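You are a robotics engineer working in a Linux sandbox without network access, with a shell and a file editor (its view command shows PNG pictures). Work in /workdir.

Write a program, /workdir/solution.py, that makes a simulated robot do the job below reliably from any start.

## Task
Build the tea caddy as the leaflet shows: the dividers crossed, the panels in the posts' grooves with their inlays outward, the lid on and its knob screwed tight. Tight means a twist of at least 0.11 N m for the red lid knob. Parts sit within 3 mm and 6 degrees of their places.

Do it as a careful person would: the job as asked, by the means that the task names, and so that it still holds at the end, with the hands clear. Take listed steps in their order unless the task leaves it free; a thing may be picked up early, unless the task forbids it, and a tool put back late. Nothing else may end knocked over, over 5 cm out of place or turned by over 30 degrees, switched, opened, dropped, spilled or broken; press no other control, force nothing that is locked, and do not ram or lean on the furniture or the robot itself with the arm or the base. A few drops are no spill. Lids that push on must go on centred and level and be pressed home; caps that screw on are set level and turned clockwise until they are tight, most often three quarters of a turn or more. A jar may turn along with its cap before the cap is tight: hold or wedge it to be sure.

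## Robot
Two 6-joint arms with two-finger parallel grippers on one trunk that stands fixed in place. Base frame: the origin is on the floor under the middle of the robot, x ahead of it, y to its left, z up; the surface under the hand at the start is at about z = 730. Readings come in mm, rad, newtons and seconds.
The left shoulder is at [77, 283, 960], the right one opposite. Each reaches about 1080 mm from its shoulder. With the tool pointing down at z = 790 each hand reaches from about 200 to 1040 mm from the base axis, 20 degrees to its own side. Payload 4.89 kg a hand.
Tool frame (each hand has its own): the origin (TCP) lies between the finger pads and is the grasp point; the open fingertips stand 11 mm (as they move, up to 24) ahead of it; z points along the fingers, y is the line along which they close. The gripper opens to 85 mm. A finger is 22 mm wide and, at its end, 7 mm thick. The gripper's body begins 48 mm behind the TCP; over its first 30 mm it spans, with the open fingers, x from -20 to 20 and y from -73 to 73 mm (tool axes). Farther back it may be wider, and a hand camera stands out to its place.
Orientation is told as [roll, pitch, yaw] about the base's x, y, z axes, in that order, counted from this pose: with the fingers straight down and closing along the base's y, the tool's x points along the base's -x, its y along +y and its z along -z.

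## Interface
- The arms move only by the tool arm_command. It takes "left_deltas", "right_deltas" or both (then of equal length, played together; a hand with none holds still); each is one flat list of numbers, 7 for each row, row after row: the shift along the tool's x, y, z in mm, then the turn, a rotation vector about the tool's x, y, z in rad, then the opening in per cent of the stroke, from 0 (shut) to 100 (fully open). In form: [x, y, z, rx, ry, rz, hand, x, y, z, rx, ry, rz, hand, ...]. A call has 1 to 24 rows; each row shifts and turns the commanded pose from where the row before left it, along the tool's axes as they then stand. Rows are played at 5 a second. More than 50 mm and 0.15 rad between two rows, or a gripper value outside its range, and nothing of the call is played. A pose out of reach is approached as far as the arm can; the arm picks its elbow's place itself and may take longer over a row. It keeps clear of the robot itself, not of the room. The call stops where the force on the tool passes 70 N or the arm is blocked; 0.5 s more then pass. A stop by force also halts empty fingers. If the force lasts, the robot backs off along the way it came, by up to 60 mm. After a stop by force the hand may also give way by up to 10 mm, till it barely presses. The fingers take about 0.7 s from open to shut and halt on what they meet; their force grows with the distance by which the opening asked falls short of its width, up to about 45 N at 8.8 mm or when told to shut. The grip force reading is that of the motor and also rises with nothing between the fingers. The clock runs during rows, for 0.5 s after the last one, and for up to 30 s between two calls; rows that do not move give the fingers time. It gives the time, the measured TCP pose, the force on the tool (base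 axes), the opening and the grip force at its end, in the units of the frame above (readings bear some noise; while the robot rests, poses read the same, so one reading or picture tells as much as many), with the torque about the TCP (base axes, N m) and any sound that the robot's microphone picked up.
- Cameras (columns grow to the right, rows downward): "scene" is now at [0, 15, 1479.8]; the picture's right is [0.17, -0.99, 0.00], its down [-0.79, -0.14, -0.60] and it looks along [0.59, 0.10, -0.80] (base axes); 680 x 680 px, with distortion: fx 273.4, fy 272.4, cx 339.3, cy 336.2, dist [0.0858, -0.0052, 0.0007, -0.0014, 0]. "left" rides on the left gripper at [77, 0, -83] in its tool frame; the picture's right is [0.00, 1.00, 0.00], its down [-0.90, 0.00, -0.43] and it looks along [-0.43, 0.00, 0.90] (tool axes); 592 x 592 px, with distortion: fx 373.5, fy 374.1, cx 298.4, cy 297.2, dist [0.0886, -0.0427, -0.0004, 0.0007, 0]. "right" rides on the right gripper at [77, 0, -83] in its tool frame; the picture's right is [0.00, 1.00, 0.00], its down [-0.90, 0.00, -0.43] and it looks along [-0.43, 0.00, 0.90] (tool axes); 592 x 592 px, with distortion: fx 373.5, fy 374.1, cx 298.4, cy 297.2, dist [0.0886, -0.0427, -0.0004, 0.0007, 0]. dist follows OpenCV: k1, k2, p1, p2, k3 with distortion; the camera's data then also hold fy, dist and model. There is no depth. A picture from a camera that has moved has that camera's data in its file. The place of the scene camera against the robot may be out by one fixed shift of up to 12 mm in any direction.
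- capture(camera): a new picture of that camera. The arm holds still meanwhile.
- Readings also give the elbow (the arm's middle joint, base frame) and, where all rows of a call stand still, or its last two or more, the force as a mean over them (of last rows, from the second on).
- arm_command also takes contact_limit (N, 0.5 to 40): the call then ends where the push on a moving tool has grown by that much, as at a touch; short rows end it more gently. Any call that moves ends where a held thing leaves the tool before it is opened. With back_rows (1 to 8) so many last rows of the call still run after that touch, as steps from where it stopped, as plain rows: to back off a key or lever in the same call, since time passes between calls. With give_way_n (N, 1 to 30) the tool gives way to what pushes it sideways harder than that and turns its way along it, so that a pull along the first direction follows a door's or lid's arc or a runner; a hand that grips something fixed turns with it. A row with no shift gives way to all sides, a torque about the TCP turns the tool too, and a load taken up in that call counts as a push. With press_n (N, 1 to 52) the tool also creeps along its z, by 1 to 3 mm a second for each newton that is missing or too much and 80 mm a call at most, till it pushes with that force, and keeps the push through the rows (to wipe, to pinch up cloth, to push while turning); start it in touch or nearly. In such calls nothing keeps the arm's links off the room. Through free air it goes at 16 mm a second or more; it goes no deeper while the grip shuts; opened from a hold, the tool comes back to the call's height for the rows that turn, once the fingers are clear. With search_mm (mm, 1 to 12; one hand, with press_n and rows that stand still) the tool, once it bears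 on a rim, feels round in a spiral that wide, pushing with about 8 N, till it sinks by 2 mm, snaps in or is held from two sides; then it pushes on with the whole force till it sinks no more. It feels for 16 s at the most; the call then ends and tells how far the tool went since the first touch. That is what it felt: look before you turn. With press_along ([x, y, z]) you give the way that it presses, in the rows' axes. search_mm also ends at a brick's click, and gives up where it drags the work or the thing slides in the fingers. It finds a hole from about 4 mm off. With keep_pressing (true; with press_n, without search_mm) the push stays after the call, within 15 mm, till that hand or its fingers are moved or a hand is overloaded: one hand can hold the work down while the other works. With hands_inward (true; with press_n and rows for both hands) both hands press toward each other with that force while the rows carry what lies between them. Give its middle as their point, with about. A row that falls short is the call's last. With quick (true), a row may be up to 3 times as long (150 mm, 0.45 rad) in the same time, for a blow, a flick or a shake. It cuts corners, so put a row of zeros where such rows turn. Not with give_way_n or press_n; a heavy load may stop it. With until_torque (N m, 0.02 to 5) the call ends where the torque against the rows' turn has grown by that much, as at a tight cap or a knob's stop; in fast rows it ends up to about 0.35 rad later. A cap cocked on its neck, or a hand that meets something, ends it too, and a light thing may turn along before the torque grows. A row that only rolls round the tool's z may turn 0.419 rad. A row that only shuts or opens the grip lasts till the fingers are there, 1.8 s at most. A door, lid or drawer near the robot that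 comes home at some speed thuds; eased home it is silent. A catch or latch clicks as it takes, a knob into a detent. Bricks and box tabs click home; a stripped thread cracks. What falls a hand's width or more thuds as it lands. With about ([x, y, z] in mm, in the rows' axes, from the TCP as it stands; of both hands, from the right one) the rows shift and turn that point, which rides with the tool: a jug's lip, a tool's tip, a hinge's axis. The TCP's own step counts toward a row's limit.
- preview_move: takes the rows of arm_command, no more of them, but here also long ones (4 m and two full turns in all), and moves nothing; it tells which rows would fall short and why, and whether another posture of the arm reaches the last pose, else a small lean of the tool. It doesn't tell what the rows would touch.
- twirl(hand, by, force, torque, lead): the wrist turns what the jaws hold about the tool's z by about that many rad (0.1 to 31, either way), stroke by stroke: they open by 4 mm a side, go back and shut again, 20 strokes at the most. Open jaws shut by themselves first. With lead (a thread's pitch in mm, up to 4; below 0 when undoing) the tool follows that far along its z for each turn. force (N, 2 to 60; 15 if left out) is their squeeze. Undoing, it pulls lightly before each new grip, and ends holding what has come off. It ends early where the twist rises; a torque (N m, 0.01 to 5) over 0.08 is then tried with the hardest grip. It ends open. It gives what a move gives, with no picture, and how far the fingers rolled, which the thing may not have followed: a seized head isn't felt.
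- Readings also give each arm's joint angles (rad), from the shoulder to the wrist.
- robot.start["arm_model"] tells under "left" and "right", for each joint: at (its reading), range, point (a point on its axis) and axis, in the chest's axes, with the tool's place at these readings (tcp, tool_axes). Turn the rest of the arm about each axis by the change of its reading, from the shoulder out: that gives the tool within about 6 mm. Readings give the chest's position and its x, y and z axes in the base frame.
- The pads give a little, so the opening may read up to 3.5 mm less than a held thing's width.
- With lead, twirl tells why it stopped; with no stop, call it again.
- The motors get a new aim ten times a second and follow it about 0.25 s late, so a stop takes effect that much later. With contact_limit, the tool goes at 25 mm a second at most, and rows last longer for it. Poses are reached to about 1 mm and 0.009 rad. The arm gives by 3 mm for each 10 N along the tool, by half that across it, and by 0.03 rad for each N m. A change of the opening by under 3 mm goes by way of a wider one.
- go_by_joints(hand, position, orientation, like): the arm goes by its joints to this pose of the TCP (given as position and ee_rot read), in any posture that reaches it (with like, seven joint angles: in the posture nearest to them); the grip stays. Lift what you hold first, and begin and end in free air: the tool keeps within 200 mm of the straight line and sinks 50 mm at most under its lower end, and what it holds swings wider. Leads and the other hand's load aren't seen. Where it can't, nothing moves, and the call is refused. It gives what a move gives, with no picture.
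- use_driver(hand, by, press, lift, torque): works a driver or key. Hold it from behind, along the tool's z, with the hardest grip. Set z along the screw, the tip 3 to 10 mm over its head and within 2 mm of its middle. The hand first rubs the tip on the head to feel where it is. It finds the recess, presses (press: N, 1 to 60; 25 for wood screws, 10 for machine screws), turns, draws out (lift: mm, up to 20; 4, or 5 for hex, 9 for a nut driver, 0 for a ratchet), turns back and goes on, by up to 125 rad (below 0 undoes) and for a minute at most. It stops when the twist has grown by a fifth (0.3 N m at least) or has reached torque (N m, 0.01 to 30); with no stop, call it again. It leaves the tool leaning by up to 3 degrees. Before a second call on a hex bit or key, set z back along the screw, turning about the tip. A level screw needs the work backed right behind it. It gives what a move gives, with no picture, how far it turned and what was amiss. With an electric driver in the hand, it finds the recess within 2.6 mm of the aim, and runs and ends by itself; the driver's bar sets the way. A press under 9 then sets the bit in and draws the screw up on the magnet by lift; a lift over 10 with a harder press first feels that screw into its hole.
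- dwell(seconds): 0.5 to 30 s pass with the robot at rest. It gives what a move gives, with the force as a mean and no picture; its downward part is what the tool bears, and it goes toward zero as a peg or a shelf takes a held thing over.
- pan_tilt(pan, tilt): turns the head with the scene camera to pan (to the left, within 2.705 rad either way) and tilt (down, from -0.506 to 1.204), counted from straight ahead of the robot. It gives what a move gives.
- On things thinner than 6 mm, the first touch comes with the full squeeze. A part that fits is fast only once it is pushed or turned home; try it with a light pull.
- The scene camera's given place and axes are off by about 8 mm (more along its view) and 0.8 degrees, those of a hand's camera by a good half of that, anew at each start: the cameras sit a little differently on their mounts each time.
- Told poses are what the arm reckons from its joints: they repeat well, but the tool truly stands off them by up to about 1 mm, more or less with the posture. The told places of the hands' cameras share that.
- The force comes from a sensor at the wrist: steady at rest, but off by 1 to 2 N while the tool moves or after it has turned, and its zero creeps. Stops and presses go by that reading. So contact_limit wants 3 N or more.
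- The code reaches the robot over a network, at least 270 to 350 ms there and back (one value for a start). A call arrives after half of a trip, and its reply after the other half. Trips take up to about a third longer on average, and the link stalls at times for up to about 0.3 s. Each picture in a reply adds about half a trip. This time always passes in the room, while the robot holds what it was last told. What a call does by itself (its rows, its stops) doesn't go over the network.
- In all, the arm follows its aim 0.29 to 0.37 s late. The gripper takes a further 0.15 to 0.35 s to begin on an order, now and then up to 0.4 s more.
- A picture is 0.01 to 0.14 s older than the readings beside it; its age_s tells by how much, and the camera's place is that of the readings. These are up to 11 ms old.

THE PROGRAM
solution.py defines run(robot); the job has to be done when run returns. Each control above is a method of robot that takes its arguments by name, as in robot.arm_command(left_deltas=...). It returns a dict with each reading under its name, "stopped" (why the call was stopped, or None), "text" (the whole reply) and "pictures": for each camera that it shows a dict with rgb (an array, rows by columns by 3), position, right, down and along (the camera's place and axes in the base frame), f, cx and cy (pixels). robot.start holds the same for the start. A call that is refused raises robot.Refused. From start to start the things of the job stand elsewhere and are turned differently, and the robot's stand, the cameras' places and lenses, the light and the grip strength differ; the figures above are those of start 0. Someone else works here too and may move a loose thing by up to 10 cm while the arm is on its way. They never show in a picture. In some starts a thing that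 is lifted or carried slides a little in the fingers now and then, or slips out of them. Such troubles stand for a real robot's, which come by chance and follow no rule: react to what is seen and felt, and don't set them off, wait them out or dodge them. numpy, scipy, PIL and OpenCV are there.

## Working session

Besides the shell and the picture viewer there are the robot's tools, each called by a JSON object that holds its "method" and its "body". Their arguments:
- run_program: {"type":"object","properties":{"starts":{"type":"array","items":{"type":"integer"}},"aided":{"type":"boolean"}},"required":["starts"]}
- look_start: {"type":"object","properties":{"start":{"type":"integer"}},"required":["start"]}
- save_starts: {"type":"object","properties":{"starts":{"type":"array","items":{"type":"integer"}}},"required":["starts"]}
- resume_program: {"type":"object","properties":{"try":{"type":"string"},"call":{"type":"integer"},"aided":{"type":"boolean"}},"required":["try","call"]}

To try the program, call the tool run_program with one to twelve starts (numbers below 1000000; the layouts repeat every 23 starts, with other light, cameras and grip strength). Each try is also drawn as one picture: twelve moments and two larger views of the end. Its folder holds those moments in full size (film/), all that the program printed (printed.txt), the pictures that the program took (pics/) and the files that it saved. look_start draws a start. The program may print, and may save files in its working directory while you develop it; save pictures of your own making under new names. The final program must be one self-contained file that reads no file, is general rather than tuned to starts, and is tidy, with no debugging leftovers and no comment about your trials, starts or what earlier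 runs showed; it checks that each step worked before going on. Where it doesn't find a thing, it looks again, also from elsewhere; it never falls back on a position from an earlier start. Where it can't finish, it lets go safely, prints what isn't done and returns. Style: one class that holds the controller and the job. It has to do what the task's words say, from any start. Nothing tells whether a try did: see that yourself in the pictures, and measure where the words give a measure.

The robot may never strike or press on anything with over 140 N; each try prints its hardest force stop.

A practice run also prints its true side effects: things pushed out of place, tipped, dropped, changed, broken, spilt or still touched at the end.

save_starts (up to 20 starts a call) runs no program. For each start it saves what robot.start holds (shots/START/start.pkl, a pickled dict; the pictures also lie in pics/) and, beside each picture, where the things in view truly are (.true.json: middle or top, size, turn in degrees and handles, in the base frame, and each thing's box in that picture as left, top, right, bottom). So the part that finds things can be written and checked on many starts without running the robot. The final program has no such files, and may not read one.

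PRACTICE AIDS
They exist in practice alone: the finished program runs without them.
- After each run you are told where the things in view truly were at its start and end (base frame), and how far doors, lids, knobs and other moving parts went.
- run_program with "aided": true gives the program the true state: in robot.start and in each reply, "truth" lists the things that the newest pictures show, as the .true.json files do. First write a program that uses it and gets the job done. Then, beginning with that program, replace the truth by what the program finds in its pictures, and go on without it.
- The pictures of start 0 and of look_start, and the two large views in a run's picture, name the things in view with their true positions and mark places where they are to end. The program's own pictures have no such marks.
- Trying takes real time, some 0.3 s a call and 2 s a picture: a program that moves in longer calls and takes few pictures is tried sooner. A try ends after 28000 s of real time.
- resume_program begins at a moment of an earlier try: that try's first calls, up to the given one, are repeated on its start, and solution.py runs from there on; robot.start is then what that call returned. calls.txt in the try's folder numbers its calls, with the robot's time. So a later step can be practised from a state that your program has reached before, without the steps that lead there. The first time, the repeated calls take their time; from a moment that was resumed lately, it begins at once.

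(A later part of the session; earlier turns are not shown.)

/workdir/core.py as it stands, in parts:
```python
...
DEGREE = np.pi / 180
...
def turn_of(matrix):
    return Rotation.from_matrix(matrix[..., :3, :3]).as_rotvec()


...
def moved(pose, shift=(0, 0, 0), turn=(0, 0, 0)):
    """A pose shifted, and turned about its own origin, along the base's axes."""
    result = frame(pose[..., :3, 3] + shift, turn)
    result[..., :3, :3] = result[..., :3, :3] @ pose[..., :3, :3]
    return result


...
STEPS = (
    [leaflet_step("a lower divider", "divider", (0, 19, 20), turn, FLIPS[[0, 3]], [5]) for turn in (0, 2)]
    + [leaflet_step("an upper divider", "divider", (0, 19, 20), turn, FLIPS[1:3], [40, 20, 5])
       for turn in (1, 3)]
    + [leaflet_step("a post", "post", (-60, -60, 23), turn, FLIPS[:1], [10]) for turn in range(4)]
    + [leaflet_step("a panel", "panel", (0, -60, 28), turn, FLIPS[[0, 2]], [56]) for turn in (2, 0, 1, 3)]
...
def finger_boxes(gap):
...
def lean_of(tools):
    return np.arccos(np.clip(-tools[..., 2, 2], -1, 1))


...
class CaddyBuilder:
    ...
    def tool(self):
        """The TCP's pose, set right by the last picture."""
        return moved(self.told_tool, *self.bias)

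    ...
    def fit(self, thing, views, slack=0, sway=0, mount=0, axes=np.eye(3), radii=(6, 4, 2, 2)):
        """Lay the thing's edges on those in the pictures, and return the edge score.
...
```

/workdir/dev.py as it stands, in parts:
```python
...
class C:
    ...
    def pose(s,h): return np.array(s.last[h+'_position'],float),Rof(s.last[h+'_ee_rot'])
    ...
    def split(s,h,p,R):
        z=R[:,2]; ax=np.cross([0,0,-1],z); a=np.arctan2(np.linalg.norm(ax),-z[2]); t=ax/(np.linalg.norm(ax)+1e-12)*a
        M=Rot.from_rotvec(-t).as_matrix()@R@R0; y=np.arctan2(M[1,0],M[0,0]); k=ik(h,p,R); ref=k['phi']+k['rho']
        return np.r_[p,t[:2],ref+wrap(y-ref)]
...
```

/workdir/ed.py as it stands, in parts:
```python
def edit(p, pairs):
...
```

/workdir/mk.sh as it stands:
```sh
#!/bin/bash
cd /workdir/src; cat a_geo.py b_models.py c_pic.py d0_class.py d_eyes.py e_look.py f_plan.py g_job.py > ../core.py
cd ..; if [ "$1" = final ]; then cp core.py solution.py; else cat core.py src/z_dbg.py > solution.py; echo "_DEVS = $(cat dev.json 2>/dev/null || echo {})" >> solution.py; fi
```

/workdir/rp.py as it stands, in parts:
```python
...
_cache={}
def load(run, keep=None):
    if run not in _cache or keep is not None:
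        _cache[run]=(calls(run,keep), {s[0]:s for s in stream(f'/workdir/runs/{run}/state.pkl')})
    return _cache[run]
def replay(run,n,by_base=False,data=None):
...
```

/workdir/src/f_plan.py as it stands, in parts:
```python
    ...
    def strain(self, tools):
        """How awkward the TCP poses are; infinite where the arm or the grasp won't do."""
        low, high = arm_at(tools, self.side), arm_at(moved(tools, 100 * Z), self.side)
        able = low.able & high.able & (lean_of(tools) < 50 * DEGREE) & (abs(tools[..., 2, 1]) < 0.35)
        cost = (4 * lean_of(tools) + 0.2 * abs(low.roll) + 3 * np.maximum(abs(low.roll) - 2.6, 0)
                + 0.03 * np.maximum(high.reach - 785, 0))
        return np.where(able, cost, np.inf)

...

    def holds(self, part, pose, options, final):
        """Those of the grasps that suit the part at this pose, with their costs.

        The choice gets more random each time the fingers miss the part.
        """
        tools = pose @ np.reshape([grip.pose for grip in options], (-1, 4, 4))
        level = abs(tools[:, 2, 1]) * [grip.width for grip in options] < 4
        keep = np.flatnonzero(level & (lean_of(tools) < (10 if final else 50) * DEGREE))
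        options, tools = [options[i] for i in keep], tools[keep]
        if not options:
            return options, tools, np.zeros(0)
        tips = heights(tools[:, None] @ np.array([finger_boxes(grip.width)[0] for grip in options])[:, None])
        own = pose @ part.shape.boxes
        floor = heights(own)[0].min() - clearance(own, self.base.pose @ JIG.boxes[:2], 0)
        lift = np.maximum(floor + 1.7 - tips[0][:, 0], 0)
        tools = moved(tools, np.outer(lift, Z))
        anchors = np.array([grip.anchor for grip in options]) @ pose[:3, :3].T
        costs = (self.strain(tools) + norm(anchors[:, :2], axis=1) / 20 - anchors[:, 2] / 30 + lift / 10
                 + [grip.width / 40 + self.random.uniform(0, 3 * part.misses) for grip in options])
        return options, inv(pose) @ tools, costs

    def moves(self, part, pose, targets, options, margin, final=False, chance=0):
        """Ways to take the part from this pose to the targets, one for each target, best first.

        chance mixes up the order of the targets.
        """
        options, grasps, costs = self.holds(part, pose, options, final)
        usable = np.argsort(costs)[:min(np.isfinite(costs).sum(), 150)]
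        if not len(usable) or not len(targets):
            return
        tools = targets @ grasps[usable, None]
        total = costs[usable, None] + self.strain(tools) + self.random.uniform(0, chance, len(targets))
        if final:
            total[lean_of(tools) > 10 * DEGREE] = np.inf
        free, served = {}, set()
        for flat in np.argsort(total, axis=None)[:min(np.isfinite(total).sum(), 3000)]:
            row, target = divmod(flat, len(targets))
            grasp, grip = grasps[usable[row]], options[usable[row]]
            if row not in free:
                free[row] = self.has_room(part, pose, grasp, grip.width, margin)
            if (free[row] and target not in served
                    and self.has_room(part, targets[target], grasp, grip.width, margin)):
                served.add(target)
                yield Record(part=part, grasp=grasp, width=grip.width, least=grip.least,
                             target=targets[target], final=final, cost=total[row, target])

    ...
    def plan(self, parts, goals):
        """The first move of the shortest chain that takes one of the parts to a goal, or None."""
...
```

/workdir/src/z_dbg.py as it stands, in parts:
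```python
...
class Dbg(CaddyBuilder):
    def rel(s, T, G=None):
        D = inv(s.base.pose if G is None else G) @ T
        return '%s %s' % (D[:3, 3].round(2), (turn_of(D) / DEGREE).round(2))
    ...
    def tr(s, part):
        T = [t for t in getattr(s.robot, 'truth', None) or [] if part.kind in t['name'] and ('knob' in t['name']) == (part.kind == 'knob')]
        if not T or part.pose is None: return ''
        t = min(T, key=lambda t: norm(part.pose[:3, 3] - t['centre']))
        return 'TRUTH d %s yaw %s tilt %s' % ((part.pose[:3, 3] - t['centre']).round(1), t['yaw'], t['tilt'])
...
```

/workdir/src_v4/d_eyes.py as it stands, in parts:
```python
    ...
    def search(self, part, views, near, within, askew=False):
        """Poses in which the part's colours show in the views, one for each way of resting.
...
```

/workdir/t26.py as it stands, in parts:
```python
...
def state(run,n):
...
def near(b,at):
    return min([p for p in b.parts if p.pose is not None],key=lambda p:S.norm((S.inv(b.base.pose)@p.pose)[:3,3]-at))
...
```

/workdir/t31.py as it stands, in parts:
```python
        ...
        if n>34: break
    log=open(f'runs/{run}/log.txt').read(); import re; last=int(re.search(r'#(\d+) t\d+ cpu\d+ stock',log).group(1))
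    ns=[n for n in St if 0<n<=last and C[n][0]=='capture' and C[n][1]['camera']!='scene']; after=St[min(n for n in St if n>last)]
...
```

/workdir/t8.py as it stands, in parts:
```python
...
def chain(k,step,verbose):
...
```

```bash
cd /workdir; export OMP_NUM_THREADS=1; cat > t34.py <<'E'
from rp import *
import rp,re,glob
for run in sys.argv[1:]:
    items=[]; step=None; last=None
    for l in open(f'runs/{run}/log.txt'):
        if m:=re.search(r'== (\d+) ',l): step=int(m.group(1))
        if ' pick ' in l: tr=[]; stops=0; fin='final' in l
        if m:=re.search(r'#(\d+) .* track (divider|panel|post)',l): tr.append(int(m.group(1)))
        if "'contact_limit': 5}" in l and 'stopped' in l and 'held' in l: stops+=1
        if (m:=re.search(r'seated \[(.*?)\]',l)) and fin and step in (0,1,2,3) and len(tr)>2: items.append((step,tr[2],float(m.group(1).split()[2])*(1 if step<2 else -1),stops))
    data=load(run,{n for _,n,_,_ in items})
    for step,n,z,stops in items:
        b,v=replay(run,n,True,data); p=b.held
        if p is None: continue
        v.fingers=b.tool@S.finger_boxes(b.gap+1.5)
        a=b.tool@p.first_grip; R=[]
        for s in range(0,9):
            p.pose=S.moved(a,-s*S.Z)
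            sc=b.fit(p,[v],(1.5,0.3,0.5,0.003,0.02,0.002),axes=b.tool[:3,:3],radii=(6,4,3,2))
            d=b.tool[:3,:3].T@(p.pose[:3,3]-a[:3,3]); R.append((sc,d[0],d[2],(b.tool[:3,:3].T@S.turn_of(p.pose@S.inv(a)))[1]/S.DEGREE))
        R=np.array(R); k=R[:,0].argmax()
        print(run,step,n,'seat %5.2f stops %2d | x0 %5.2f best x %5.2f z %5.2f pitch %5.2f |'%(z,stops,R[0,1],*R[k,1:]),(R[1:,0]-R[0,0]).round(1),flush=True)
    rp._cache.clear()
E
timeout 560 python3 t34.py 022_start206 022_start113 022_start112 020_start203 020_start201 021_start207 021_start209 021_start211 2>&1 | cut -c10-
```

```text
206 0 106 seat  0.04 stops  2 | x0  0.23 best x  0.23 z -0.34 pitch -0.34 | [ -1.5  -3.2  -5.1 -26.2 -18.8 -23.1 -23.6 -19.9]
206 1 132 seat  0.17 stops  2 | x0 -0.19 best x -0.37 z  0.29 pitch -0.18 | [  0.7   0.9 -12.  -21.4 -17.3 -12.8 -20.6 -22.1]
206 2 181 seat  0.36 stops  1 | x0  0.35 best x  0.18 z  0.21 pitch -0.02 | [  0.6  -6.1 -10.8 -10.9 -23.2 -20.6 -25.6 -20.6]
206 3 225 seat  2.02 stops 18 | x0  0.94 best x  0.07 z  4.33 pitch -0.06 | [-1.4  2.2  2.   4.7  6.3  5.6 -0.1 -4.2]
113 0 60 seat -0.12 stops  1 | x0 -0.24 best x -0.31 z -0.54 pitch  0.11 | [  1.   -0.4 -19.  -21.6 -24.5 -24.4 -30.7 -31.3]
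113 1 180 seat  0.04 stops  1 | x0  0.28 best x  0.28 z -0.58 pitch  0.03 | [ -2.4  -1.6 -15.8 -20.7 -23.1 -23.6 -25.5 -32.6]
113 2 200 seat  2.86 stops 16 | x0  0.97 best x  0.76 z  1.81 pitch -0.98 | [ 1.5  5.4  2.6  0.6  3.1  0.7  1.2 -4.6]
113 3 322 seat  0.30 stops  1 | x0  0.18 best x  0.18 z -0.14 pitch  0.11 | [ -1.1  -4.6 -12.5 -14.1 -14.9 -15.6 -24.6 -25.7]
112 0 42 seat  0.23 stops  1 | x0 -0.23 best x -0.23 z -0.15 pitch -0.30 | [ -3.   -3.   -5.7 -21.4 -25.4 -24.4 -29.2 -32.8]
112 1 63 seat  0.45 stops  1 | x0  0.09 best x -0.03 z  0.50 pitch -0.07 | [  1.4   2.3   1.1 -15.3 -19.7 -14.9 -30.7 -27.2]
112 2 168 seat  1.77 stops  5 | x0  0.48 best x  0.18 z  1.62 pitch -0.05 | [ 0.9  1.6  1.2 -1.  -3.3 -3.1 -5.2 -5.7]
112 3 388 seat  0.52 stops  5 | x0  0.11 best x -0.00 z  0.21 pitch  0.22 | [  0.1  -1.6  -3.2  -6.3  -7.3  -7.4 -13.7 -17.1]
203 0 42 seat  0.30 stops  1 | x0 -0.13 best x -0.13 z -0.16 pitch  0.01 | [ -1.3  -2.3  -4.  -25.2 -30.5 -26.2 -26.4 -27. ]
203 1 61 seat  0.44 stops  1 | x0  0.55 best x  0.55 z  0.27 pitch  0.10 | [ -0.2  -3.   -3.8 -18.5 -23.5 -16.6 -19.5 -20.9]
203 2 98 seat  0.33 stops 29 | x0  1.14 best x  1.14 z -0.06 pitch -0.16 | [ -3.   -2.2  -1.8  -2.1  -0.6  -3.2  -5.9 -13.9]
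203 3 300 seat  0.52 stops  1 | x0  0.28 best x  0.28 z -0.00 pitch -0.14 | [ -0.4  -1.   -6.   -8.   -9.2 -11.  -14.3 -25.3]
201 0 42 seat  0.27 stops  1 | x0  0.12 best x  0.12 z  0.13 pitch -0.03 | [ -0.8  -0.3  -1.5 -22.4 -22.2 -20.1 -18.1 -25.8]
201 1 61 seat  0.24 stops  1 | x0 -0.09 best x -0.29 z  0.54 pitch -0.26 | [  2.7   3.2   2.1 -15.5 -20.  -11.8 -23.1 -23.4]
201 2 116 seat  2.81 stops 22 | x0 -0.07 best x -0.39 z  0.82 pitch -0.46 | [  0.4   0.9  -7.4  -9.   -6.7  -6.1  -8.1 -13.6]
201 3 260 seat  0.30 stops  4 | x0 -0.05 best x -0.05 z  0.12 pitch -0.18 | [ -0.6  -0.9  -4.   -5.4  -7.8  -7.8  -9.9 -12.9]
207 0 41 seat  0.10 stops  1 | x0 -0.27 best x -0.36 z  0.18 pitch -0.09 | [  0.7   0.3  -1.3 -16.4 -19.  -16.4 -18.8 -23.1]
207 1 59 seat  0.59 stops  1 | x0 -0.18 best x -0.39 z  0.59 pitch -0.30 | [  0.5   1.2   0.9 -15.2 -17.7 -15.5 -21.2 -23.6]
207 2 78 seat  1.30 stops 19 | x0  0.25 best x  0.25 z  0.44 pitch  0.14 | [ -1.   -1.2  -2.9  -7.3  -7.6 -11.9 -12.1 -17. ]
207 3 221 seat  0.26 stops  5 | x0 -0.17 best x -0.17 z -0.38 pitch -0.14 | [ -4.1  -7.4 -10.7 -12.3 -15.4 -16.4 -23.4 -27.2]
209 0 42 seat  0.14 stops  1 | x0  0.16 best x  0.11 z -0.46 pitch -0.39 | [  3.   -1.8 -23.2 -21.  -22.7 -20.9 -27.9 -28.3]
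209 1 63 seat  0.26 stops  1 | x0  0.20 best x  0.14 z -0.10 pitch  0.06 | [  2.2   1.7 -19.6 -18.7 -19.3 -18.2 -25.6 -26.5]
209 2 103 seat  0.50 stops  2 | x0 -0.19 best x -0.19 z  0.27 pitch -0.36 | [ -0.5  -1.   -5.6  -8.4  -7.   -9.8 -10.6 -16.8]
209 3 152 seat  0.69 stops  9 | x0  0.40 best x  0.10 z  0.77 pitch -0.14 | [  0.3   4.5  -1.2  -2.   -4.4  -6.6 -11.2 -21. ]
211 0 42 seat  0.08 stops  1 | x0  0.48 best x  0.27 z  0.79 pitch  0.23 | [  2.5   0.5  -0.9  -1.3 -21.1 -23.4 -25.  -25.7]
211 1 60 seat  0.10 stops  1 | x0  0.02 best x  0.02 z -0.09 pitch  0.05 | [ -2.3  -0.2  -0.2 -20.2 -25.1 -25.4 -24.7 -34.6]
211 2 99 seat -0.01 stops  4 | x0  0.17 best x  0.17 z -0.35 pitch  0.19 | [ -2.1  -2.7  -4.6  -9.  -13.4 -13.  -15.9 -14. ]
211 3 157 seat -0.92 stops  1 | x0  0.39 best x  0.39 z -0.98 pitch -0.01 | [ -0.8 -12.  -12.4 -15.1 -14.4 -17.3 -17.4 -17.1]
```

```bash
cd /workdir; python3 - <<'E'
from ed import edit
edit('f_plan.py', [("""        options, grasps, costs = self.holds(part, pose, options, final)
        usable = np.argsort(costs)[:min(np.isfinite(costs).sum(), 150)]
        if not len(usable) or not len(targets):
            return
        tools = targets @ grasps[usable, None]
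        total = costs[usable, None] + self.strain(tools) + self.random.uniform(0, chance, len(targets))
        if final:
            total[lean_of(tools) > 10 * DEGREE] = np.inf
""","""        lean = FITTING_LEAN if final else MOST_LEAN
        options, grasps, costs = self.holds(part, pose, options, lean)
        steep = grasps[:, :3, 2] @ targets[:, 2, :3].T < -np.cos(lean)
        usable = [row for row in np.argsort(costs) if np.isfinite(costs[row]) and steep[row].any()][:150]
        if not usable:
            return
        strains = np.where(steep[usable], self.strain(targets @ grasps[usable, None]), np.inf)
        total = costs[usable, None] + strains + self.random.uniform(0, chance, len(targets))
"""),
("def holds(self, part, pose, options, final):","def holds(self, part, pose, options, lean):"),
("(lean_of(tools) < (10 if final else 50) * DEGREE)","(lean_of(tools) < lean)"),
("(lean_of(tools) < 50 * DEGREE)","(lean_of(tools) < MOST_LEAN)")])
edit('d0_class.py', [("SKEWS = ","FITTING_LEAN = 10 * DEGREE                        # of the hand from plumb, when it fits a part\nMOST_LEAN = 50 * DEGREE                           # and when it only moves one\nSKEWS = ")])
E
echo '{}' > dev.json; ./mk.sh; export OMP_NUM_THREADS=1; cat > t33.py <<'E'
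from t26 import *
for n,at in ((197,(158,77,3)),(215,(199,74,3)),(234,(359,58,3)),(253,(320,118,3)),(295,(160,79,3))):
    b=state('022_start112',n); p=near(b,at); t=time.time(); chain=[]
    for k in range(5):
        m=b.plan([p],b.base.pose@S.STEPS[3].poses)
        if m is None: chain.append('NONE'); break
        chain.append('final' if m.final else rel(m.target,b.base.pose)); p.pose=m.target
        if m.final: break
    print(n,chain,'%.0fs'%(time.time()-t))
E
timeout 200 python3 t33.py; timeout 100 python3 t30.py | cut -c1-150; timeout 270 python3 t32.py
```

```text
197 ['[360.   58.   39.5] [100.84 -41.77 100.84]', '[320. 118.   4.] [ 142.8  -109.58   -0.  ]', 'final'] 1s
215 ['[360.   58.   39.5] [100.84 -41.77 100.84]', '[320. 118.   4.] [ 142.8  -109.58   -0.  ]', 'final'] 1s
234 ['[360.   58.   39.5] [-35.18  84.92  35.18]', '[160.  78.   4.] [180.  -0.  -0.]', 'final'] 1s
253 ['[360.   58.   39.5] [-35.18  84.92  35.18]', '[160.  78.   4.] [180.  -0.  -0.]', 'final'] 1s
295 ['[360.   58.   39.5] [-35.18 -84.92 -35.18]', '[160.  78.   4.] [  0. 180.   0.]', 'final'] 1s
017_start100 plan False 1s
    panel [-185.09    3.05   11.65] [ 0.07 -0.11 -0.17] -> [240.   258.     3.11] [  -0.05   -0.14 -105.17] 7.064363845703251 [ 0.  0. 47.] 1.47877933
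017_start105 plan False 1s
    divider [-198.59   -6.85   14.04] [   0.      1.05 -179.52] -> [160.   -42.     4.03] [-0.53 -0.53 90.47] 5.469613538834297 [55. -0. 15.] 0.0
017_start104 plan True 0s
    divider [360.02  77.99 -13.92] [-72.93  63.53 -63.41] -> [240.  -42.   39.5] [-23.49  87.76  23.49] 40.0 [ 26. -23.  -0.] 45.01733517620819
017_start105 plan True 0s
    divider [140.45  59.03 -13.65] [ 75.7  -58.38 -58.24] -> [140.   58.   39.5] [ 110.39   29.59 -110.39] 40.0 [26. 23. -0.] 45.02469173435953
020_start200 [42, 61, 113] d 140e>140 1s | d 162e>182 1s | p 182e>140 1s | p 182e>140 1s
020_start201 [117, 125, 146] d 240e>199 1s | d 199e>199 1s | p 199e>199 1s | p 204e>199 1s
020_start202 [22, 77, 117] d 284e>184 1s | d 284e>184 1s | p 260e>284 1s | p 260e>284 1s
020_start203 [45, 83, 117] d 243e>180 1s | d 180e>180 1s | p 180e>203 1s | p 180e>203 1s
020_start204 [48, 90, 96] d 260e>203 1s | d 260e>203 1s | p 163e>203 1s | p 203e>203 1s
020_start205 [17, 19, 44] d 264e>160 1s | d 160e>160 1s | p 264e>160 1s | p 264e>160 1s
021_start206 [35, 117, 155] d 180e>180 1s | d 164e>180 1s | p 164e>180 1s | p 164e>180 1s
021_start207 [13, 26, 117] d 162e>161 1s | d 162e>161 1s | p 204e>161 1s | p 204e>161 1s
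021_start208 [28, 39, 54] d 259e>184 1s | d 139e>184 1s | p 259e>184 1s | p 259e>184 1s
021_start209 [15, 50, 117] d 180e>180 1s | d 224e>180 1s | p 180e>180 1s | p 180e>180 1s
021_start210 [35, 42, 117] d 162e>179 1s | d 139e>179 1s | p 162e>179 1s | p 162e>179 1s
021_start211 [29, 99, 117] d 219e>140 1s | d 140e>140 1s | p 179e>140 1s | p 219e>140 1s
```

```bash
cd /workdir; export OMP_NUM_THREADS=1; (timeout 500 python3 mock.py 0 11 2>&1 | tail -4) & timeout 500 python3 mock.py 7 20 2>&1 | tail -4; wait; ./mk.sh final; awk 'length>110{print FILENAME": "FNR}' solution.py; python3 -m pyflakes solution.py 2>&1 | head; grep -n -i -E "debug|trial|start [0-9]|open\(|pickle|print\(" solution.py; wc -l solution.py; rm -rf src_v7; cp -r src src_v7
```

```text
The caddy is built.
0 sim 774 s, 412 calls, cpu 81, picks 19, minc 99.0 14
The caddy is built.
11 sim 749 s, 407 calls, cpu 89, picks 19, minc 99.0 14
7 sim 758 s, 408 calls, cpu 72, picks 19, minc 99.0 14
a panel: the panel does not reach its seat
The caddy is built.
20 sim 856 s, 465 calls, cpu 115, picks 21, minc 99.0 14
python3.13: No module named pyflakes
1696:                print(f"{step.name}: {mishap}")
1730:                print(f"Stopped: {trouble}")
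1732:        print("Not done: " + ", ".join(undone) if undone else "The caddy is built.")
1736 solution.py
```

```bash
cd /workdir; n=$(grep -n MISHAP /tmp/mock20.txt | head -1 | cut -d: -f1); sed -n "$((n-14)),$((n+3))p" /tmp/mock20.txt | sed -E "s/ t[0-9]+ cpu[0-9]+//; s/  +/ /g" | cut -c1-170
```

```text
 #278 track panel [0.13 0.02 0.08] [-0.03 -0.17 0.03] seen True n 94 q 0.46 
 #279 align 1 [-0.17 0.43 58.29] [-0.34 -0.55 0.02] foot [0.1 0.27] aim [-0. 0.]
 #280 play 25 {'contact_limit': 5} F [0, 0, 0] gap 7.153373465980299 stopped: the force on the tool changed by as much as was asked held [-0.17 0.43 55.59] [-0.34 -0.55 0
 #282 sway [ 0.18 -0.17 0.15 -0.15 -1.1 0.24]
 #282 track panel [0.13 0.02 0.08] [-0.02 -0.17 0.03] seen True n 94 q 0.46 
 #282 align 0 [-0.29 0.43 58.52] [-0.33 -0.54 -0.01] foot [-0.03 0.27] aim [-0.09 0.08]
 #283 play 25 {'contact_limit': 5} F [0, 0, 0] gap 7.153373465980299 stopped: the force on the tool changed by as much as was asked held [-0.29 0.43 55.52] [-0.33 -0.54 -
 #285 sway [ 0.19 -0.18 0.15 -0.2 -1.11 0.19]
 #285 track panel [0.13 0.02 0.09] [-0.02 -0.17 0.03] seen True n 94 q 0.46 
 #286 align 1 [-0.28 -0.57 58.53] [ 0.36 -0.54 -0. ] foot [-0.02 -0.39] aim [ 0.02 -0.2 ]
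 #287 play 25 {'contact_limit': 5} F [0, 0, 0] gap 7.153373465980299 stopped: the force on the tool changed by as much as was asked held [-0.28 -0.57 36.53] [ 0.36 -0.54 
 #288 play 19 {'contact_limit': 5} F [0, 0, 0] gap 7.153373465980299 stopped: the force on the tool changed by as much as was asked held [-0.28 -0.57 36.23] [ 0.36 -0.54 
 #289 play 19 {'contact_limit': 8} F [0, 0, 0] gap 7.153373465980299 stopped: the force on the tool changed by as much as was asked held [-0.28 -0.57 36.23] [ 0.36 -0.54 
 #290 play 19 {'contact_limit': 12} F [0, 0, 0] gap 7.153373465980299 stopped: the force on the tool changed by as much as was asked held [-0.28 -0.57 36.23] [ 0.36 -0.54
 #290 MISHAP Mishap('the panel does not reach its seat')
 #293 play 28 {'contact_limit': 7} F [0, 0, 0] gap 7.153373465980299 stopped: the force on the tool changed by as much as was asked held [-0.15 0. -0.38] [ 0.01 0.01 -0.0
 #300 recognise panel 6 [199.88 118.25 11.82] [ -0. 0.3 -75.02] up [-0. -0. 1.] seen True q 0.32 c 0.82 
 #304 recognise panel 6 [199.91 118.28 11.78] [ -0.01 0.29 -75.03] up [-0. -0. 1.] seen True q 0.32 c 0.83 
```

{"method": "run_program", "body": {"starts": [212,213,214,215,216,217,218,219,220,221,222,223]}}

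```text
start 212: the program ran to its end; ended at 942 s after 435 calls; force stops 0; side effects: none; picture: runs/023_start212/film.png
truly, at the start (base frame, mm): grooved corner post middle [631.0, 255.0, 763.0], turned 167.0 degrees; inlaid side panel middle [824.0, 371.0, 767.0], turned -135.0 degrees; slotted divider middle [923.0, 470.0, 759.0], turned -135.0 degrees; grooved corner post middle [567.0, 156.0, 772.0], turned 35.0 degrees; inlaid side panel middle [872.0, 323.0, 767.0], turned -135.0 degrees; slotted divider middle [971.0, 422.0, 759.0], turned -135.0 degrees; grooved corner post middle [576.0, 244.0, 763.0], turned 88.0 degrees; inlaid side panel middle [920.0, 275.0, 767.0], turned -135.0 degrees; slotted divider middle [1019.0, 374.0, 759.0], turned -135.0 degrees; grooved corner post middle [490.0, 64.0, 772.0], turned 122.0 degrees; inlaid side panel middle [968.0, 227.0, 767.0], turned -135.0 degrees; slotted divider middle [1067.0, 326.0, 759.0], turned -135.0 degrees; veneered caddy lid middle [619.0, -103.0, 756.0], turned 9.0 degrees; red lid knob middle [474.0, 9.0, 754.0], turned -88.0 degrees; caddy base middle [739.0, 194.0, 749.0], turned -135.0 degrees; caddy parts board middle [767.0, 166.0, 740.0], turned -135.0 degrees
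truly, at the end (base frame, mm): grooved corner post middle [739.0, 279.0, 778.0], turned -135.0 degrees; grooved corner post middle [654.0, 194.0, 778.0], turned -45.0 degrees; inlaid side panel middle [696.0, 152.0, 783.0], turned -46.0 degrees; grooved corner post middle [739.0, 109.0, 778.0], turned 45.0 degrees; inlaid side panel middle [696.0, 237.0, 783.0], turned -135.0 degrees; veneered caddy lid middle [740.0, 195.0, 822.0], turned 45.0 degrees; red lid knob middle [740.0, 195.0, 848.0], turned -69.0 degrees; rough oak board middle [679.0, -651.0, 791.0], turned 45.0 degrees
the lid: the lid slipped out of the fingers
The caddy is built.

start 213: the program ran to its end; ended at 923 s after 442 calls; force stops 0; side effects: none; picture: runs/023_start213/film.png
truly, at the start (base frame, mm): grooved corner post middle [823.0, 387.0, 772.0], turned 131.0 degrees; inlaid side panel middle [788.0, 407.0, 767.0], turned -135.0 degrees; slotted divider middle [887.0, 506.0, 759.0], turned -135.0 degrees; grooved corner post middle [564.0, 173.0, 772.0], turned 32.0 degrees; inlaid side panel middle [837.0, 358.0, 767.0], turned -135.0 degrees; slotted divider middle [936.0, 457.0, 759.0], turned -135.0 degrees; grooved corner post middle [867.0, 65.0, 763.0], turned 156.0 degrees; inlaid side panel middle [885.0, 310.0, 767.0], turned -135.0 degrees; slotted divider middle [984.0, 409.0, 759.0], turned -135.0 degrees; grooved corner post middle [790.0, 162.0, 772.0], turned 34.0 degrees; inlaid side panel middle [933.0, 262.0, 767.0], turned -135.0 degrees; slotted divider middle [1032.0, 361.0, 759.0], turned -135.0 degrees; veneered caddy lid middle [641.0, -2.0, 756.0], turned 151.0 degrees; red lid knob middle [424.0, -50.0, 754.0], turned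 140.0 degrees; caddy base middle [704.0, 230.0, 749.0], turned -135.0 degrees
truly, at the end (base frame, mm): grooved corner post middle [704.0, 315.0, 778.0], turned -136.0 degrees; inlaid side panel middle [662.0, 274.0, 783.0], turned -136.0 degrees; grooved corner post middle [703.0, 145.0, 778.0], turned 44.0 degrees; inlaid side panel middle [660.0, 188.0, 783.0], turned -46.0 degrees; grooved corner post middle [619.0, 231.0, 778.0], turned -45.0 degrees; veneered caddy lid middle [704.0, 230.0, 822.0], turned -135.0 degrees; red lid knob middle [704.0, 230.0, 848.0], turned 176.0 degrees; rough oak board middle [643.0, -615.0, 791.0], turned 45.0 degrees
a panel: the panel slipped out of the fingers
The caddy is built.

start 214: the program ran to its end; ended at 1077 s after 504 calls; force stops 0; side effects: none; picture: runs/023_start214/film.png
truly, at the start (base frame, mm): grooved corner post middle [930.0, -575.0, 763.0], turned 127.0 degrees; inlaid side panel middle [895.0, -270.0, 767.0], turned -180.0 degrees; slotted divider middle [1035.0, -270.0, 759.0], turned -180.0 degrees; grooved corner post middle [799.0, -207.0, 763.0], turned -49.0 degrees; inlaid side panel middle [895.0, -338.0, 767.0], turned -180.0 degrees; slotted divider middle [1035.0, -338.0, 759.0], turned -180.0 degrees; grooved corner post middle [556.0, -462.0, 772.0], turned -84.0 degrees; inlaid side panel middle [895.0, -406.0, 767.0], turned -180.0 degrees; slotted divider middle [1035.0, -406.0, 759.0], turned -180.0 degrees; grooved corner post middle [645.0, -202.0, 763.0], turned 163.0 degrees; inlaid side panel middle [895.0, -474.0, 767.0], turned -180.0 degrees; slotted divider middle [1035.0, -474.0, 759.0], turned -180.0 degrees; veneered caddy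 lid middle [329.0, -302.0, 756.0], turned 110.0 degrees; red lid knob middle [435.0, -464.0, 754.0], turned -6.0 degrees; caddy leaflet middle [662.0, -722.0, 863.0], turned 180.0 degrees
truly, at the end (base frame, mm): inlaid side panel middle [650.0, -335.0, 783.0], turned -91.0 degrees; slotted divider middle [710.0, -316.0, 775.0], turned 180.0 degrees; grooved corner post middle [651.0, -274.0, 778.0], turned -90.0 degrees; inlaid side panel middle [711.0, -275.0, 783.0], turned 179.0 degrees; slotted divider middle [710.0, -354.0, 775.0], turned 180.0 degrees; grooved corner post middle [650.0, -395.0, 778.0], turned -1.0 degrees; inlaid side panel middle [771.0, -336.0, 783.0], turned 89.0 degrees; grooved corner post middle [771.0, -276.0, 778.0], turned 180.0 degrees; slotted divider middle [691.0, -335.0, 775.0], turned 89.0 degrees; veneered caddy lid middle [710.0, -335.0, 822.0], turned 180.0 degrees; red lid knob middle [710.0, -335.0, 848.0], turned 27.0 degrees; caddy base middle [710.0, -335.0, 749.0], turned 179.0 degrees; caddy parts board middle [710.0, -375.0, 740.0], turned 180.0 degrees; caddy leaflet middle [662.0, -722.0, 863.0], turned 180.0 degrees
The caddy is built.

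start 215: the program ran to its end; ended at 993 s after 477 calls; force stops 0; side effects: none; picture: runs/023_start215/film.png
truly, at the start (base frame, mm): grooved corner post middle [605.0, 330.0, 763.0], turned 172.0 degrees; inlaid side panel middle [788.0, 407.0, 767.0], turned -135.0 degrees; slotted divider middle [887.0, 506.0, 759.0], turned -135.0 degrees; grooved corner post middle [600.0, -48.0, 772.0], turned 16.0 degrees; inlaid side panel middle [837.0, 358.0, 767.0], turned -135.0 degrees; slotted divider middle [936.0, 457.0, 759.0], turned -135.0 degrees; grooved corner post middle [690.0, 90.0, 750.0], turned -20.0 degrees; inlaid side panel middle [885.0, 310.0, 767.0], turned -135.0 degrees; slotted divider middle [984.0, 409.0, 759.0], turned -135.0 degrees; grooved corner post middle [524.0, 182.0, 772.0], turned 102.0 degrees; inlaid side panel middle [933.0, 262.0, 767.0], turned -135.0 degrees; slotted divider middle [1032.0, 361.0, 759.0], turned -135.0 degrees; veneered caddy lid middle [573.0, 71.0, 756.0], turned -135.0 degrees; red lid knob middle [776.0, -21.0, 745.0], turned -34.0 degrees; caddy base middle [704.0, 230.0, 749.0], turned -135.0 degrees; caddy parts board middle [732.0, 202.0, 740.0], turned -135.0 degrees
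truly, at the end (base frame, mm): grooved corner post middle [704.0, 315.0, 778.0], turned -135.0 degrees; grooved corner post middle [619.0, 231.0, 778.0], turned -45.0 degrees; inlaid side panel middle [662.0, 273.0, 783.0], turned -135.0 degrees; inlaid side panel middle [661.0, 188.0, 783.0], turned -46.0 degrees; grooved corner post middle [703.0, 145.0, 778.0], turned 45.0 degrees; veneered caddy lid middle [704.0, 230.0, 822.0], turned -135.0 degrees; red lid knob middle [704.0, 230.0, 848.0], turned -16.0 degrees; rough oak board middle [643.0, -615.0, 791.0], turned 45.0 degrees
The caddy is built.

start 216: the program ran to its end; ended at 1296 s after 555 calls; force stops 0; side effects: none; picture: runs/023_start216/film.png
truly, at the start (base frame, mm): grooved corner post middle [760.0, -78.0, 763.0], turned -18.0 degrees; inlaid side panel middle [824.0, 371.0, 767.0], turned -135.0 degrees; slotted divider middle [923.0, 470.0, 759.0], turned -135.0 degrees; grooved corner post middle [899.0, 58.0, 763.0], turned -172.0 degrees; inlaid side panel middle [872.0, 323.0, 767.0], turned -135.0 degrees; slotted divider middle [971.0, 422.0, 759.0], turned -135.0 degrees; grooved corner post middle [713.0, 363.0, 763.0], turned -29.0 degrees; inlaid side panel middle [920.0, 275.0, 767.0], turned -135.0 degrees; slotted divider middle [1019.0, 374.0, 759.0], turned -135.0 degrees; grooved corner post middle [611.0, 219.0, 772.0], turned 136.0 degrees; inlaid side panel middle [968.0, 227.0, 767.0], turned -135.0 degrees; slotted divider middle [1067.0, 326.0, 759.0], turned -135.0 degrees; veneered caddy lid middle [585.0, 64.0, 756.0], turned -21.0 degrees; red lid knob middle [480.0, -13.0, 754.0], turned -129.0 degrees; caddy base middle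 [739.0, 194.0, 749.0], turned -135.0 degrees
truly, at the end (base frame, mm): grooved corner post middle [654.0, 196.0, 778.0], turned -45.0 degrees; inlaid side panel middle [697.0, 238.0, 783.0], turned -136.0 degrees; grooved corner post middle [738.0, 110.0, 778.0], turned 45.0 degrees; inlaid side panel middle [696.0, 153.0, 783.0], turned -46.0 degrees; grooved corner post middle [739.0, 280.0, 778.0], turned -136.0 degrees; veneered caddy lid middle [739.0, 195.0, 822.0], turned 45.0 degrees; red lid knob middle [739.0, 195.0, 848.0], turned -105.0 degrees; rough oak board middle [679.0, -651.0, 791.0], turned 45.0 degrees
an upper divider: the divider slipped out of the fingers
a post: the post slipped out of the fingers
The caddy is built.

start 217: the program ran to its end; ended at 1113 s after 478 calls; force stops 0; side effects: none; picture: runs/023_start217/film.png
truly, at the start (base frame, mm): grooved corner post middle [544.0, 227.0, 741.0], turned -119.0 degrees; inlaid side panel middle [824.0, 371.0, 767.0], turned -135.0 degrees; slotted divider middle [923.0, 470.0, 759.0], turned -135.0 degrees; grooved corner post middle [786.0, -24.0, 772.0], turned -6.0 degrees; inlaid side panel middle [872.0, 323.0, 767.0], turned -135.0 degrees; slotted divider middle [971.0, 422.0, 759.0], turned -135.0 degrees; grooved corner post middle [867.0, 273.0, 772.0], turned -132.0 degrees; inlaid side panel middle [920.0, 275.0, 767.0], turned -135.0 degrees; slotted divider middle [1019.0, 374.0, 759.0], turned -135.0 degrees; grooved corner post middle [896.0, 59.0, 763.0], turned -156.0 degrees; inlaid side panel middle [968.0, 227.0, 767.0], turned -135.0 degrees; slotted divider middle [1067.0, 326.0, 759.0], turned -135.0 degrees; veneered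 caddy lid middle [631.0, 2.0, 756.0], turned 59.0 degrees; red lid knob middle [494.0, -72.0, 754.0], turned -94.0 degrees; caddy base middle [739.0, 194.0, 749.0], turned -135.0 degrees; caddy parts board middle [767.0, 166.0, 740.0], turned -135.0 degrees
truly, at the end (base frame, mm): grooved corner post middle [654.0, 195.0, 778.0], turned -45.0 degrees; inlaid side panel middle [697.0, 237.0, 783.0], turned -136.0 degrees; grooved corner post middle [740.0, 279.0, 778.0], turned -135.0 degrees; inlaid side panel middle [697.0, 152.0, 783.0], turned -45.0 degrees; grooved corner post middle [739.0, 109.0, 778.0], turned 44.0 degrees; veneered caddy lid middle [740.0, 193.0, 822.0], turned 45.0 degrees; red lid knob middle [740.0, 193.0, 848.0], turned -72.0 degrees; rough oak board middle [679.0, -651.0, 791.0], turned 45.0 degrees
The caddy is built.

start 218: the program ran to its end; ended at 1133 s after 510 calls; force stops 0; side effects: none; picture: runs/023_start218/film.png
truly, at the start (base frame, mm): grooved corner post middle [497.0, -493.0, 772.0], turned -11.0 degrees; inlaid side panel middle [895.0, -270.0, 767.0], turned -180.0 degrees; slotted divider middle [1035.0, -270.0, 759.0], turned -180.0 degrees; grooved corner post middle [518.0, -390.0, 772.0], turned 94.0 degrees; inlaid side panel middle [895.0, -338.0, 767.0], turned -180.0 degrees; slotted divider middle [1035.0, -338.0, 759.0], turned -180.0 degrees; grooved corner post middle [571.0, -562.0, 763.0], turned -104.0 degrees; inlaid side panel middle [895.0, -406.0, 767.0], turned -180.0 degrees; slotted divider middle [1035.0, -406.0, 759.0], turned -180.0 degrees; grooved corner post middle [856.0, -370.0, 772.0], turned -84.0 degrees; inlaid side panel middle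 [895.0, -474.0, 767.0], turned -180.0 degrees; slotted divider middle [1035.0, -474.0, 759.0], turned -180.0 degrees; veneered caddy lid middle [488.0, -266.0, 756.0], turned 91.0 degrees; red lid knob middle [459.0, -422.0, 754.0], turned 81.0 degrees; caddy leaflet middle [603.0, -721.0, 863.0], turned -172.0 degrees; caddy base middle [710.0, -335.0, 749.0], turned -180.0 degrees
truly, at the end (base frame, mm): grooved corner post middle [649.0, -394.0, 778.0], turned -1.0 degrees; inlaid side panel middle [650.0, -334.0, 783.0], turned -91.0 degrees; inlaid side panel middle [711.0, -274.0, 783.0], turned 179.0 degrees; grooved corner post middle [651.0, -274.0, 778.0], turned -90.0 degrees; slotted divider middle [729.0, -335.0, 775.0], turned 89.0 degrees; grooved corner post middle [771.0, -275.0, 778.0], turned 179.0 degrees; veneered caddy lid middle [712.0, -334.0, 822.0], turned 0.0 degrees; red lid knob middle [712.0, -334.0, 848.0], turned 102.0 degrees; caddy leaflet middle [603.0, -721.0, 863.0], turned -172.0 degrees; caddy base middle [710.0, -334.0, 749.0], turned 179.0 degrees; caddy parts board middle [710.0, -375.0, 740.0], turned -180.0 degrees
a lower divider: the divider slipped out of the fingers
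an upper divider: the divider slipped out of the fingers
an upper divider: the divider slipped out of the fingers
The caddy is built.

start 219: the program ran to its end; ended at 969 s after 454 calls; force stops 0; side effects: none; picture: runs/023_start219/film.png
truly, at the start (base frame, mm): grooved corner post middle [573.0, 219.0, 763.0], turned 40.0 degrees; inlaid side panel middle [824.0, 371.0, 767.0], turned -135.0 degrees; slotted divider middle [923.0, 470.0, 759.0], turned -135.0 degrees; grooved corner post middle [879.0, 45.0, 763.0], turned -119.0 degrees; inlaid side panel middle [872.0, 323.0, 767.0], turned -135.0 degrees; slotted divider middle [971.0, 422.0, 759.0], turned -135.0 degrees; grooved corner post middle [707.0, 372.0, 763.0], turned 37.0 degrees; inlaid side panel middle [920.0, 275.0, 767.0], turned -135.0 degrees; slotted divider middle [1019.0, 374.0, 759.0], turned -135.0 degrees; grooved corner post middle [578.0, 154.0, 772.0], turned -25.0 degrees; inlaid side panel middle [968.0, 227.0, 767.0], turned -135.0 degrees; slotted divider middle [1067.0, 326.0, 759.0], turned -135.0 degrees; veneered caddy lid middle [669.0, -58.0, 756.0], turned 31.0 degrees; red lid knob middle [421.0, 4.0, 754.0], turned -119.0 degrees; caddy base middle [739.0, 194.0, 749.0], turned -135.0 degrees; caddy leaflet middle [931.0, -122.0, 863.0], turned -140.0 degrees
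truly, at the end (base frame, mm): grooved corner post middle [739.0, 110.0, 778.0], turned 45.0 degrees; inlaid side panel middle [696.0, 153.0, 783.0], turned -46.0 degrees; grooved corner post middle [654.0, 195.0, 778.0], turned -44.0 degrees; inlaid side panel middle [697.0, 238.0, 783.0], turned -135.0 degrees; grooved corner post middle [739.0, 280.0, 778.0], turned -135.0 degrees; veneered caddy lid middle [739.0, 194.0, 822.0], turned 45.0 degrees; red lid knob middle [739.0, 194.0, 848.0], turned -100.0 degrees; rough oak board middle [679.0, -651.0, 791.0], turned 45.0 degrees
The caddy is built.

start 220: the program ran to its end; ended at 1247 s after 533 calls; force stops 0; side effects: none; picture: runs/023_start220/film.png
truly, at the start (base frame, mm): grooved corner post middle [798.0, 484.0, 741.0], turned -116.0 degrees; inlaid side panel middle [824.0, 371.0, 767.0], turned -135.0 degrees; slotted divider middle [923.0, 470.0, 759.0], turned -135.0 degrees; grooved corner post middle [575.0, 203.0, 763.0], turned 37.0 degrees; inlaid side panel middle [872.0, 323.0, 767.0], turned -135.0 degrees; slotted divider middle [971.0, 422.0, 759.0], turned -135.0 degrees; grooved corner post middle [927.0, 48.0, 741.0], turned 73.0 degrees; inlaid side panel middle [920.0, 275.0, 767.0], turned -135.0 degrees; slotted divider middle [1019.0, 374.0, 759.0], turned -135.0 degrees; grooved corner post middle [847.0, -34.0, 763.0], turned -62.0 degrees; inlaid side panel middle [968.0, 227.0, 767.0], turned -135.0 degrees; slotted divider middle [1067.0, 326.0, 759.0], turned -135.0 degrees; veneered caddy lid middle [621.0, -66.0, 756.0], turned 135.0 degrees; red lid knob middle [555.0, 36.0, 754.0], turned 107.0 degrees; caddy base middle [739.0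, 194.0, 749.0], turned -135.0 degrees
truly, at the end (base frame, mm): grooved corner post middle [739.0, 109.0, 778.0], turned 45.0 degrees; grooved corner post middle [739.0, 279.0, 778.0], turned -135.0 degrees; inlaid side panel middle [696.0, 151.0, 783.0], turned -45.0 degrees; inlaid side panel middle [697.0, 237.0, 783.0], turned -135.0 degrees; grooved corner post middle [654.0, 194.0, 778.0], turned -45.0 degrees; veneered caddy lid middle [739.0, 194.0, 822.0], turned -135.0 degrees; red lid knob middle [739.0, 194.0, 848.0], turned 119.0 degrees; rough oak board middle [679.0, -651.0, 791.0], turned 45.0 degrees
a panel: the panel slipped out of the fingers
The caddy is built.

start 221: the program ran to its end; ended at 1083 s after 490 calls; force stops 0; side effects: none; picture: runs/023_start221/film.png
truly, at the start (base frame, mm): grooved corner post middle [837.0, -207.0, 763.0], turned -29.0 degrees; inlaid side panel middle [945.0, -270.0, 767.0], turned 180.0 degrees; slotted divider middle [1085.0, -270.0, 759.0], turned 180.0 degrees; grooved corner post middle [614.0, -250.0, 772.0], turned -114.0 degrees; inlaid side panel middle [945.0, -338.0, 767.0], turned 180.0 degrees; slotted divider middle [1085.0, -338.0, 759.0], turned 180.0 degrees; grooved corner post middle [636.0, -411.0, 772.0], turned -165.0 degrees; inlaid side panel middle [945.0, -406.0, 767.0], turned 180.0 degrees; slotted divider middle [1085.0, -406.0, 759.0], turned 180.0 degrees; grooved corner post middle [462.0, -267.0, 772.0], turned -154.0 degrees; inlaid side panel middle [945.0, -474.0, 767.0], turned 180.0 degrees; slotted divider middle [1085.0, -474.0, 759.0], turned 180.0 degrees; veneered caddy lid middle [522.0, -474.0, 756.0], turned 10.0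 degrees; red lid knob middle [578.0, -199.0, 745.0], turned 88.0 degrees; caddy leaflet middle [705.0, -715.0, 863.0], turned -175.0 degrees
truly, at the end (base frame, mm): grooved corner post middle [700.0, -274.0, 778.0], turned -90.0 degrees; inlaid side panel middle [820.0, -336.0, 783.0], turned 89.0 degrees; slotted divider middle [760.0, -316.0, 775.0], turned 180.0 degrees; grooved corner post middle [699.0, -395.0, 778.0], turned 0.0 degrees; inlaid side panel middle [760.0, -275.0, 783.0], turned 180.0 degrees; slotted divider middle [760.0, -354.0, 775.0], turned 180.0 degrees; grooved corner post middle [821.0, -275.0, 778.0], turned 180.0 degrees; slotted divider middle [779.0, -336.0, 775.0], turned 90.0 degrees; grooved corner post middle [820.0, -396.0, 778.0], turned 90.0 degrees; inlaid side panel middle [699.0, -336.0, 783.0], turned -90.0 degrees; veneered caddy lid middle [760.0, -335.0, 822.0], turned 0.0 degrees; red lid knob middle [760.0, -335.0, 848.0], turned 79.0 degrees
The caddy is built.

start 222: the program ran to its end; ended at 1095 s after 465 calls; force stops 0; side effects: none; picture: runs/023_start222/film.png
truly, at the start (base frame, mm): grooved corner post middle [1026.0, 217.0, 763.0], turned -6.0 degrees; inlaid side panel middle [788.0, 407.0, 767.0], turned -135.0 degrees; slotted divider middle [887.0, 506.0, 759.0], turned -135.0 degrees; grooved corner post middle [628.0, 25.0, 772.0], turned -89.0 degrees; inlaid side panel middle [837.0, 358.0, 767.0], turned -135.0 degrees; slotted divider middle [936.0, 457.0, 759.0], turned -135.0 degrees; grooved corner post middle [539.0, 113.0, 772.0], turned -105.0 degrees; inlaid side panel middle [885.0, 310.0, 767.0], turned -135.0 degrees; slotted divider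 middle [984.0, 409.0, 759.0], turned -135.0 degrees; grooved corner post middle [610.0, -40.0, 772.0], turned -138.0 degrees; inlaid side panel middle [933.0, 262.0, 767.0], turned -135.0 degrees; slotted divider middle [1032.0, 361.0, 759.0], turned -135.0 degrees; veneered caddy lid middle [451.0, -69.0, 756.0], turned -85.0 degrees; red lid knob middle [452.0, 164.0, 745.0], turned -156.0 degrees; caddy leaflet middle [907.0, -93.0, 863.0], turned -119.0 degrees; caddy base middle [704.0, 230.0, 749.0], turned -135.0 degrees
truly, at the end (base frame, mm): grooved corner post middle [703.0, 145.0, 778.0], turned 45.0 degrees; grooved corner post middle [618.0, 230.0, 778.0], turned -45.0 degrees; inlaid side panel middle [662.0, 273.0, 783.0], turned -135.0 degrees; inlaid side panel middle [661.0, 188.0, 783.0], turned -45.0 degrees; grooved corner post middle [704.0, 315.0, 778.0], turned -135.0 degrees; veneered caddy lid middle [704.0, 229.0, 822.0], turned 45.0 degrees; red lid knob middle [704.0, 229.0, 848.0], turned -133.0 degrees; rough oak board middle [643.0, -615.0, 791.0], turned 45.0 degrees
a post: the post slipped out of the fingers
the lid: the lid slipped out of the fingers
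The caddy is built.

start 223: the program ran to its end; ended at 1095 s after 516 calls; force stops 0; side effects: none; picture: runs/023_start223/film.png
truly, at the start (base frame, mm): grooved corner post middle [632.0, -507.0, 763.0], turned -111.0 degrees; inlaid side panel middle [895.0, -220.0, 767.0], turned -180.0 degrees; slotted divider middle [1035.0, -220.0, 759.0], turned -180.0 degrees; grooved corner post middle [801.0, -164.0, 763.0], turned 62.0 degrees; inlaid side panel middle [895.0, -288.0, 767.0], turned -180.0 degrees; slotted divider middle [1035.0, -288.0, 759.0], turned -180.0 degrees; grooved corner post middle [892.0, -468.0, 772.0], turned -13.0 degrees; inlaid side panel middle [895.0, -356.0, 767.0], turned -180.0 degrees; slotted divider middle [1035.0, -356.0, 759.0], turned -180.0 degrees; grooved corner post middle [363.0, -216.0, 772.0], turned -133.0 degrees; inlaid side panel middle [895.0, -424.0, 767.0], turned -180.0 degrees; slotted divider middle [1035.0, -424.0, 759.0], turned -180.0 degrees; veneered caddy lid middle [410.0, -372.0, 756.0], turned -63.0 degrees; red lid knob middle [509.0, -145.0, 745.0], turned 91.0 degrees; caddy leaflet middle [619.0, -685.0, 863.0], turned -165.0 degrees; caddy base middle [710.0, -285.0, 749.0], turned -180.0 degrees
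truly, at the end (base frame, mm): grooved corner post middle [650.0, -224.0, 778.0], turned -90.0 degrees; inlaid side panel middle [711.0, -225.0, 783.0], turned 179.0 degrees; slotted divider middle [711.0, -266.0, 775.0], turned 180.0 degrees; grooved corner post middle [771.0, -226.0, 778.0], turned 180.0 degrees; inlaid side panel middle [709.0, -346.0, 783.0], turned -1.0 degrees; slotted divider middle [710.0, -304.0, 775.0], turned 179.0 degrees; grooved corner post middle [650.0, -345.0, 778.0], turned 0.0 degrees; inlaid side panel middle [771.0, -285.0, 783.0], turned 90.0 degrees; slotted divider middle [729.0, -285.0, 775.0], turned -90.0 degrees; grooved corner post middle [770.0, -346.0, 778.0], turned 90.0 degrees; inlaid side panel middle [650.0, -285.0, 783.0], turned -90.0 degrees; veneered caddy lid middle [711.0, -284.0, 822.0], turned 0.0 degrees; red lid knob middle [711.0, -284.0, 848.0], turned 76.0 degrees; caddy leaflet middle [619.0, -685.0, 863.0], turned -165.0 degrees; caddy base middle [710.0, -285.0, 749.0], turned 180.0 degrees; caddy parts board middle [710.0, -325.0, 740.0], turned -180.0 degrees
The caddy is built.
```

```bash
cd /workdir; ls runs/023_start212 | head; ls runs/023_start212/pics | tail -4; grep -n -i twirl runs/023_start212/calls.txt | cut -c1-300; tail -3 runs/023_start212/calls.txt | cut -c1-200; cat runs/023_start212/printed.txt | tail -5; ls runs/023_start212/film | tail -4; cmp solution.py core.py && echo same
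```

```text
calls.txt
film
film.png
pics
printed.txt
solution.py
477_left.json
477_left.png
486_left.json
486_left.png
406:406 818.3 s twirl
408:408 852.1 s twirl
410:410 903.0 s twirl
433 937.0 s arm_command
434 937.3 s capture
435 941.5 s arm_command
the lid: the lid slipped out of the fingers
The caddy is built.
08_507s.png
09_697s.png
10_773s.png
11_942s.png
same
```

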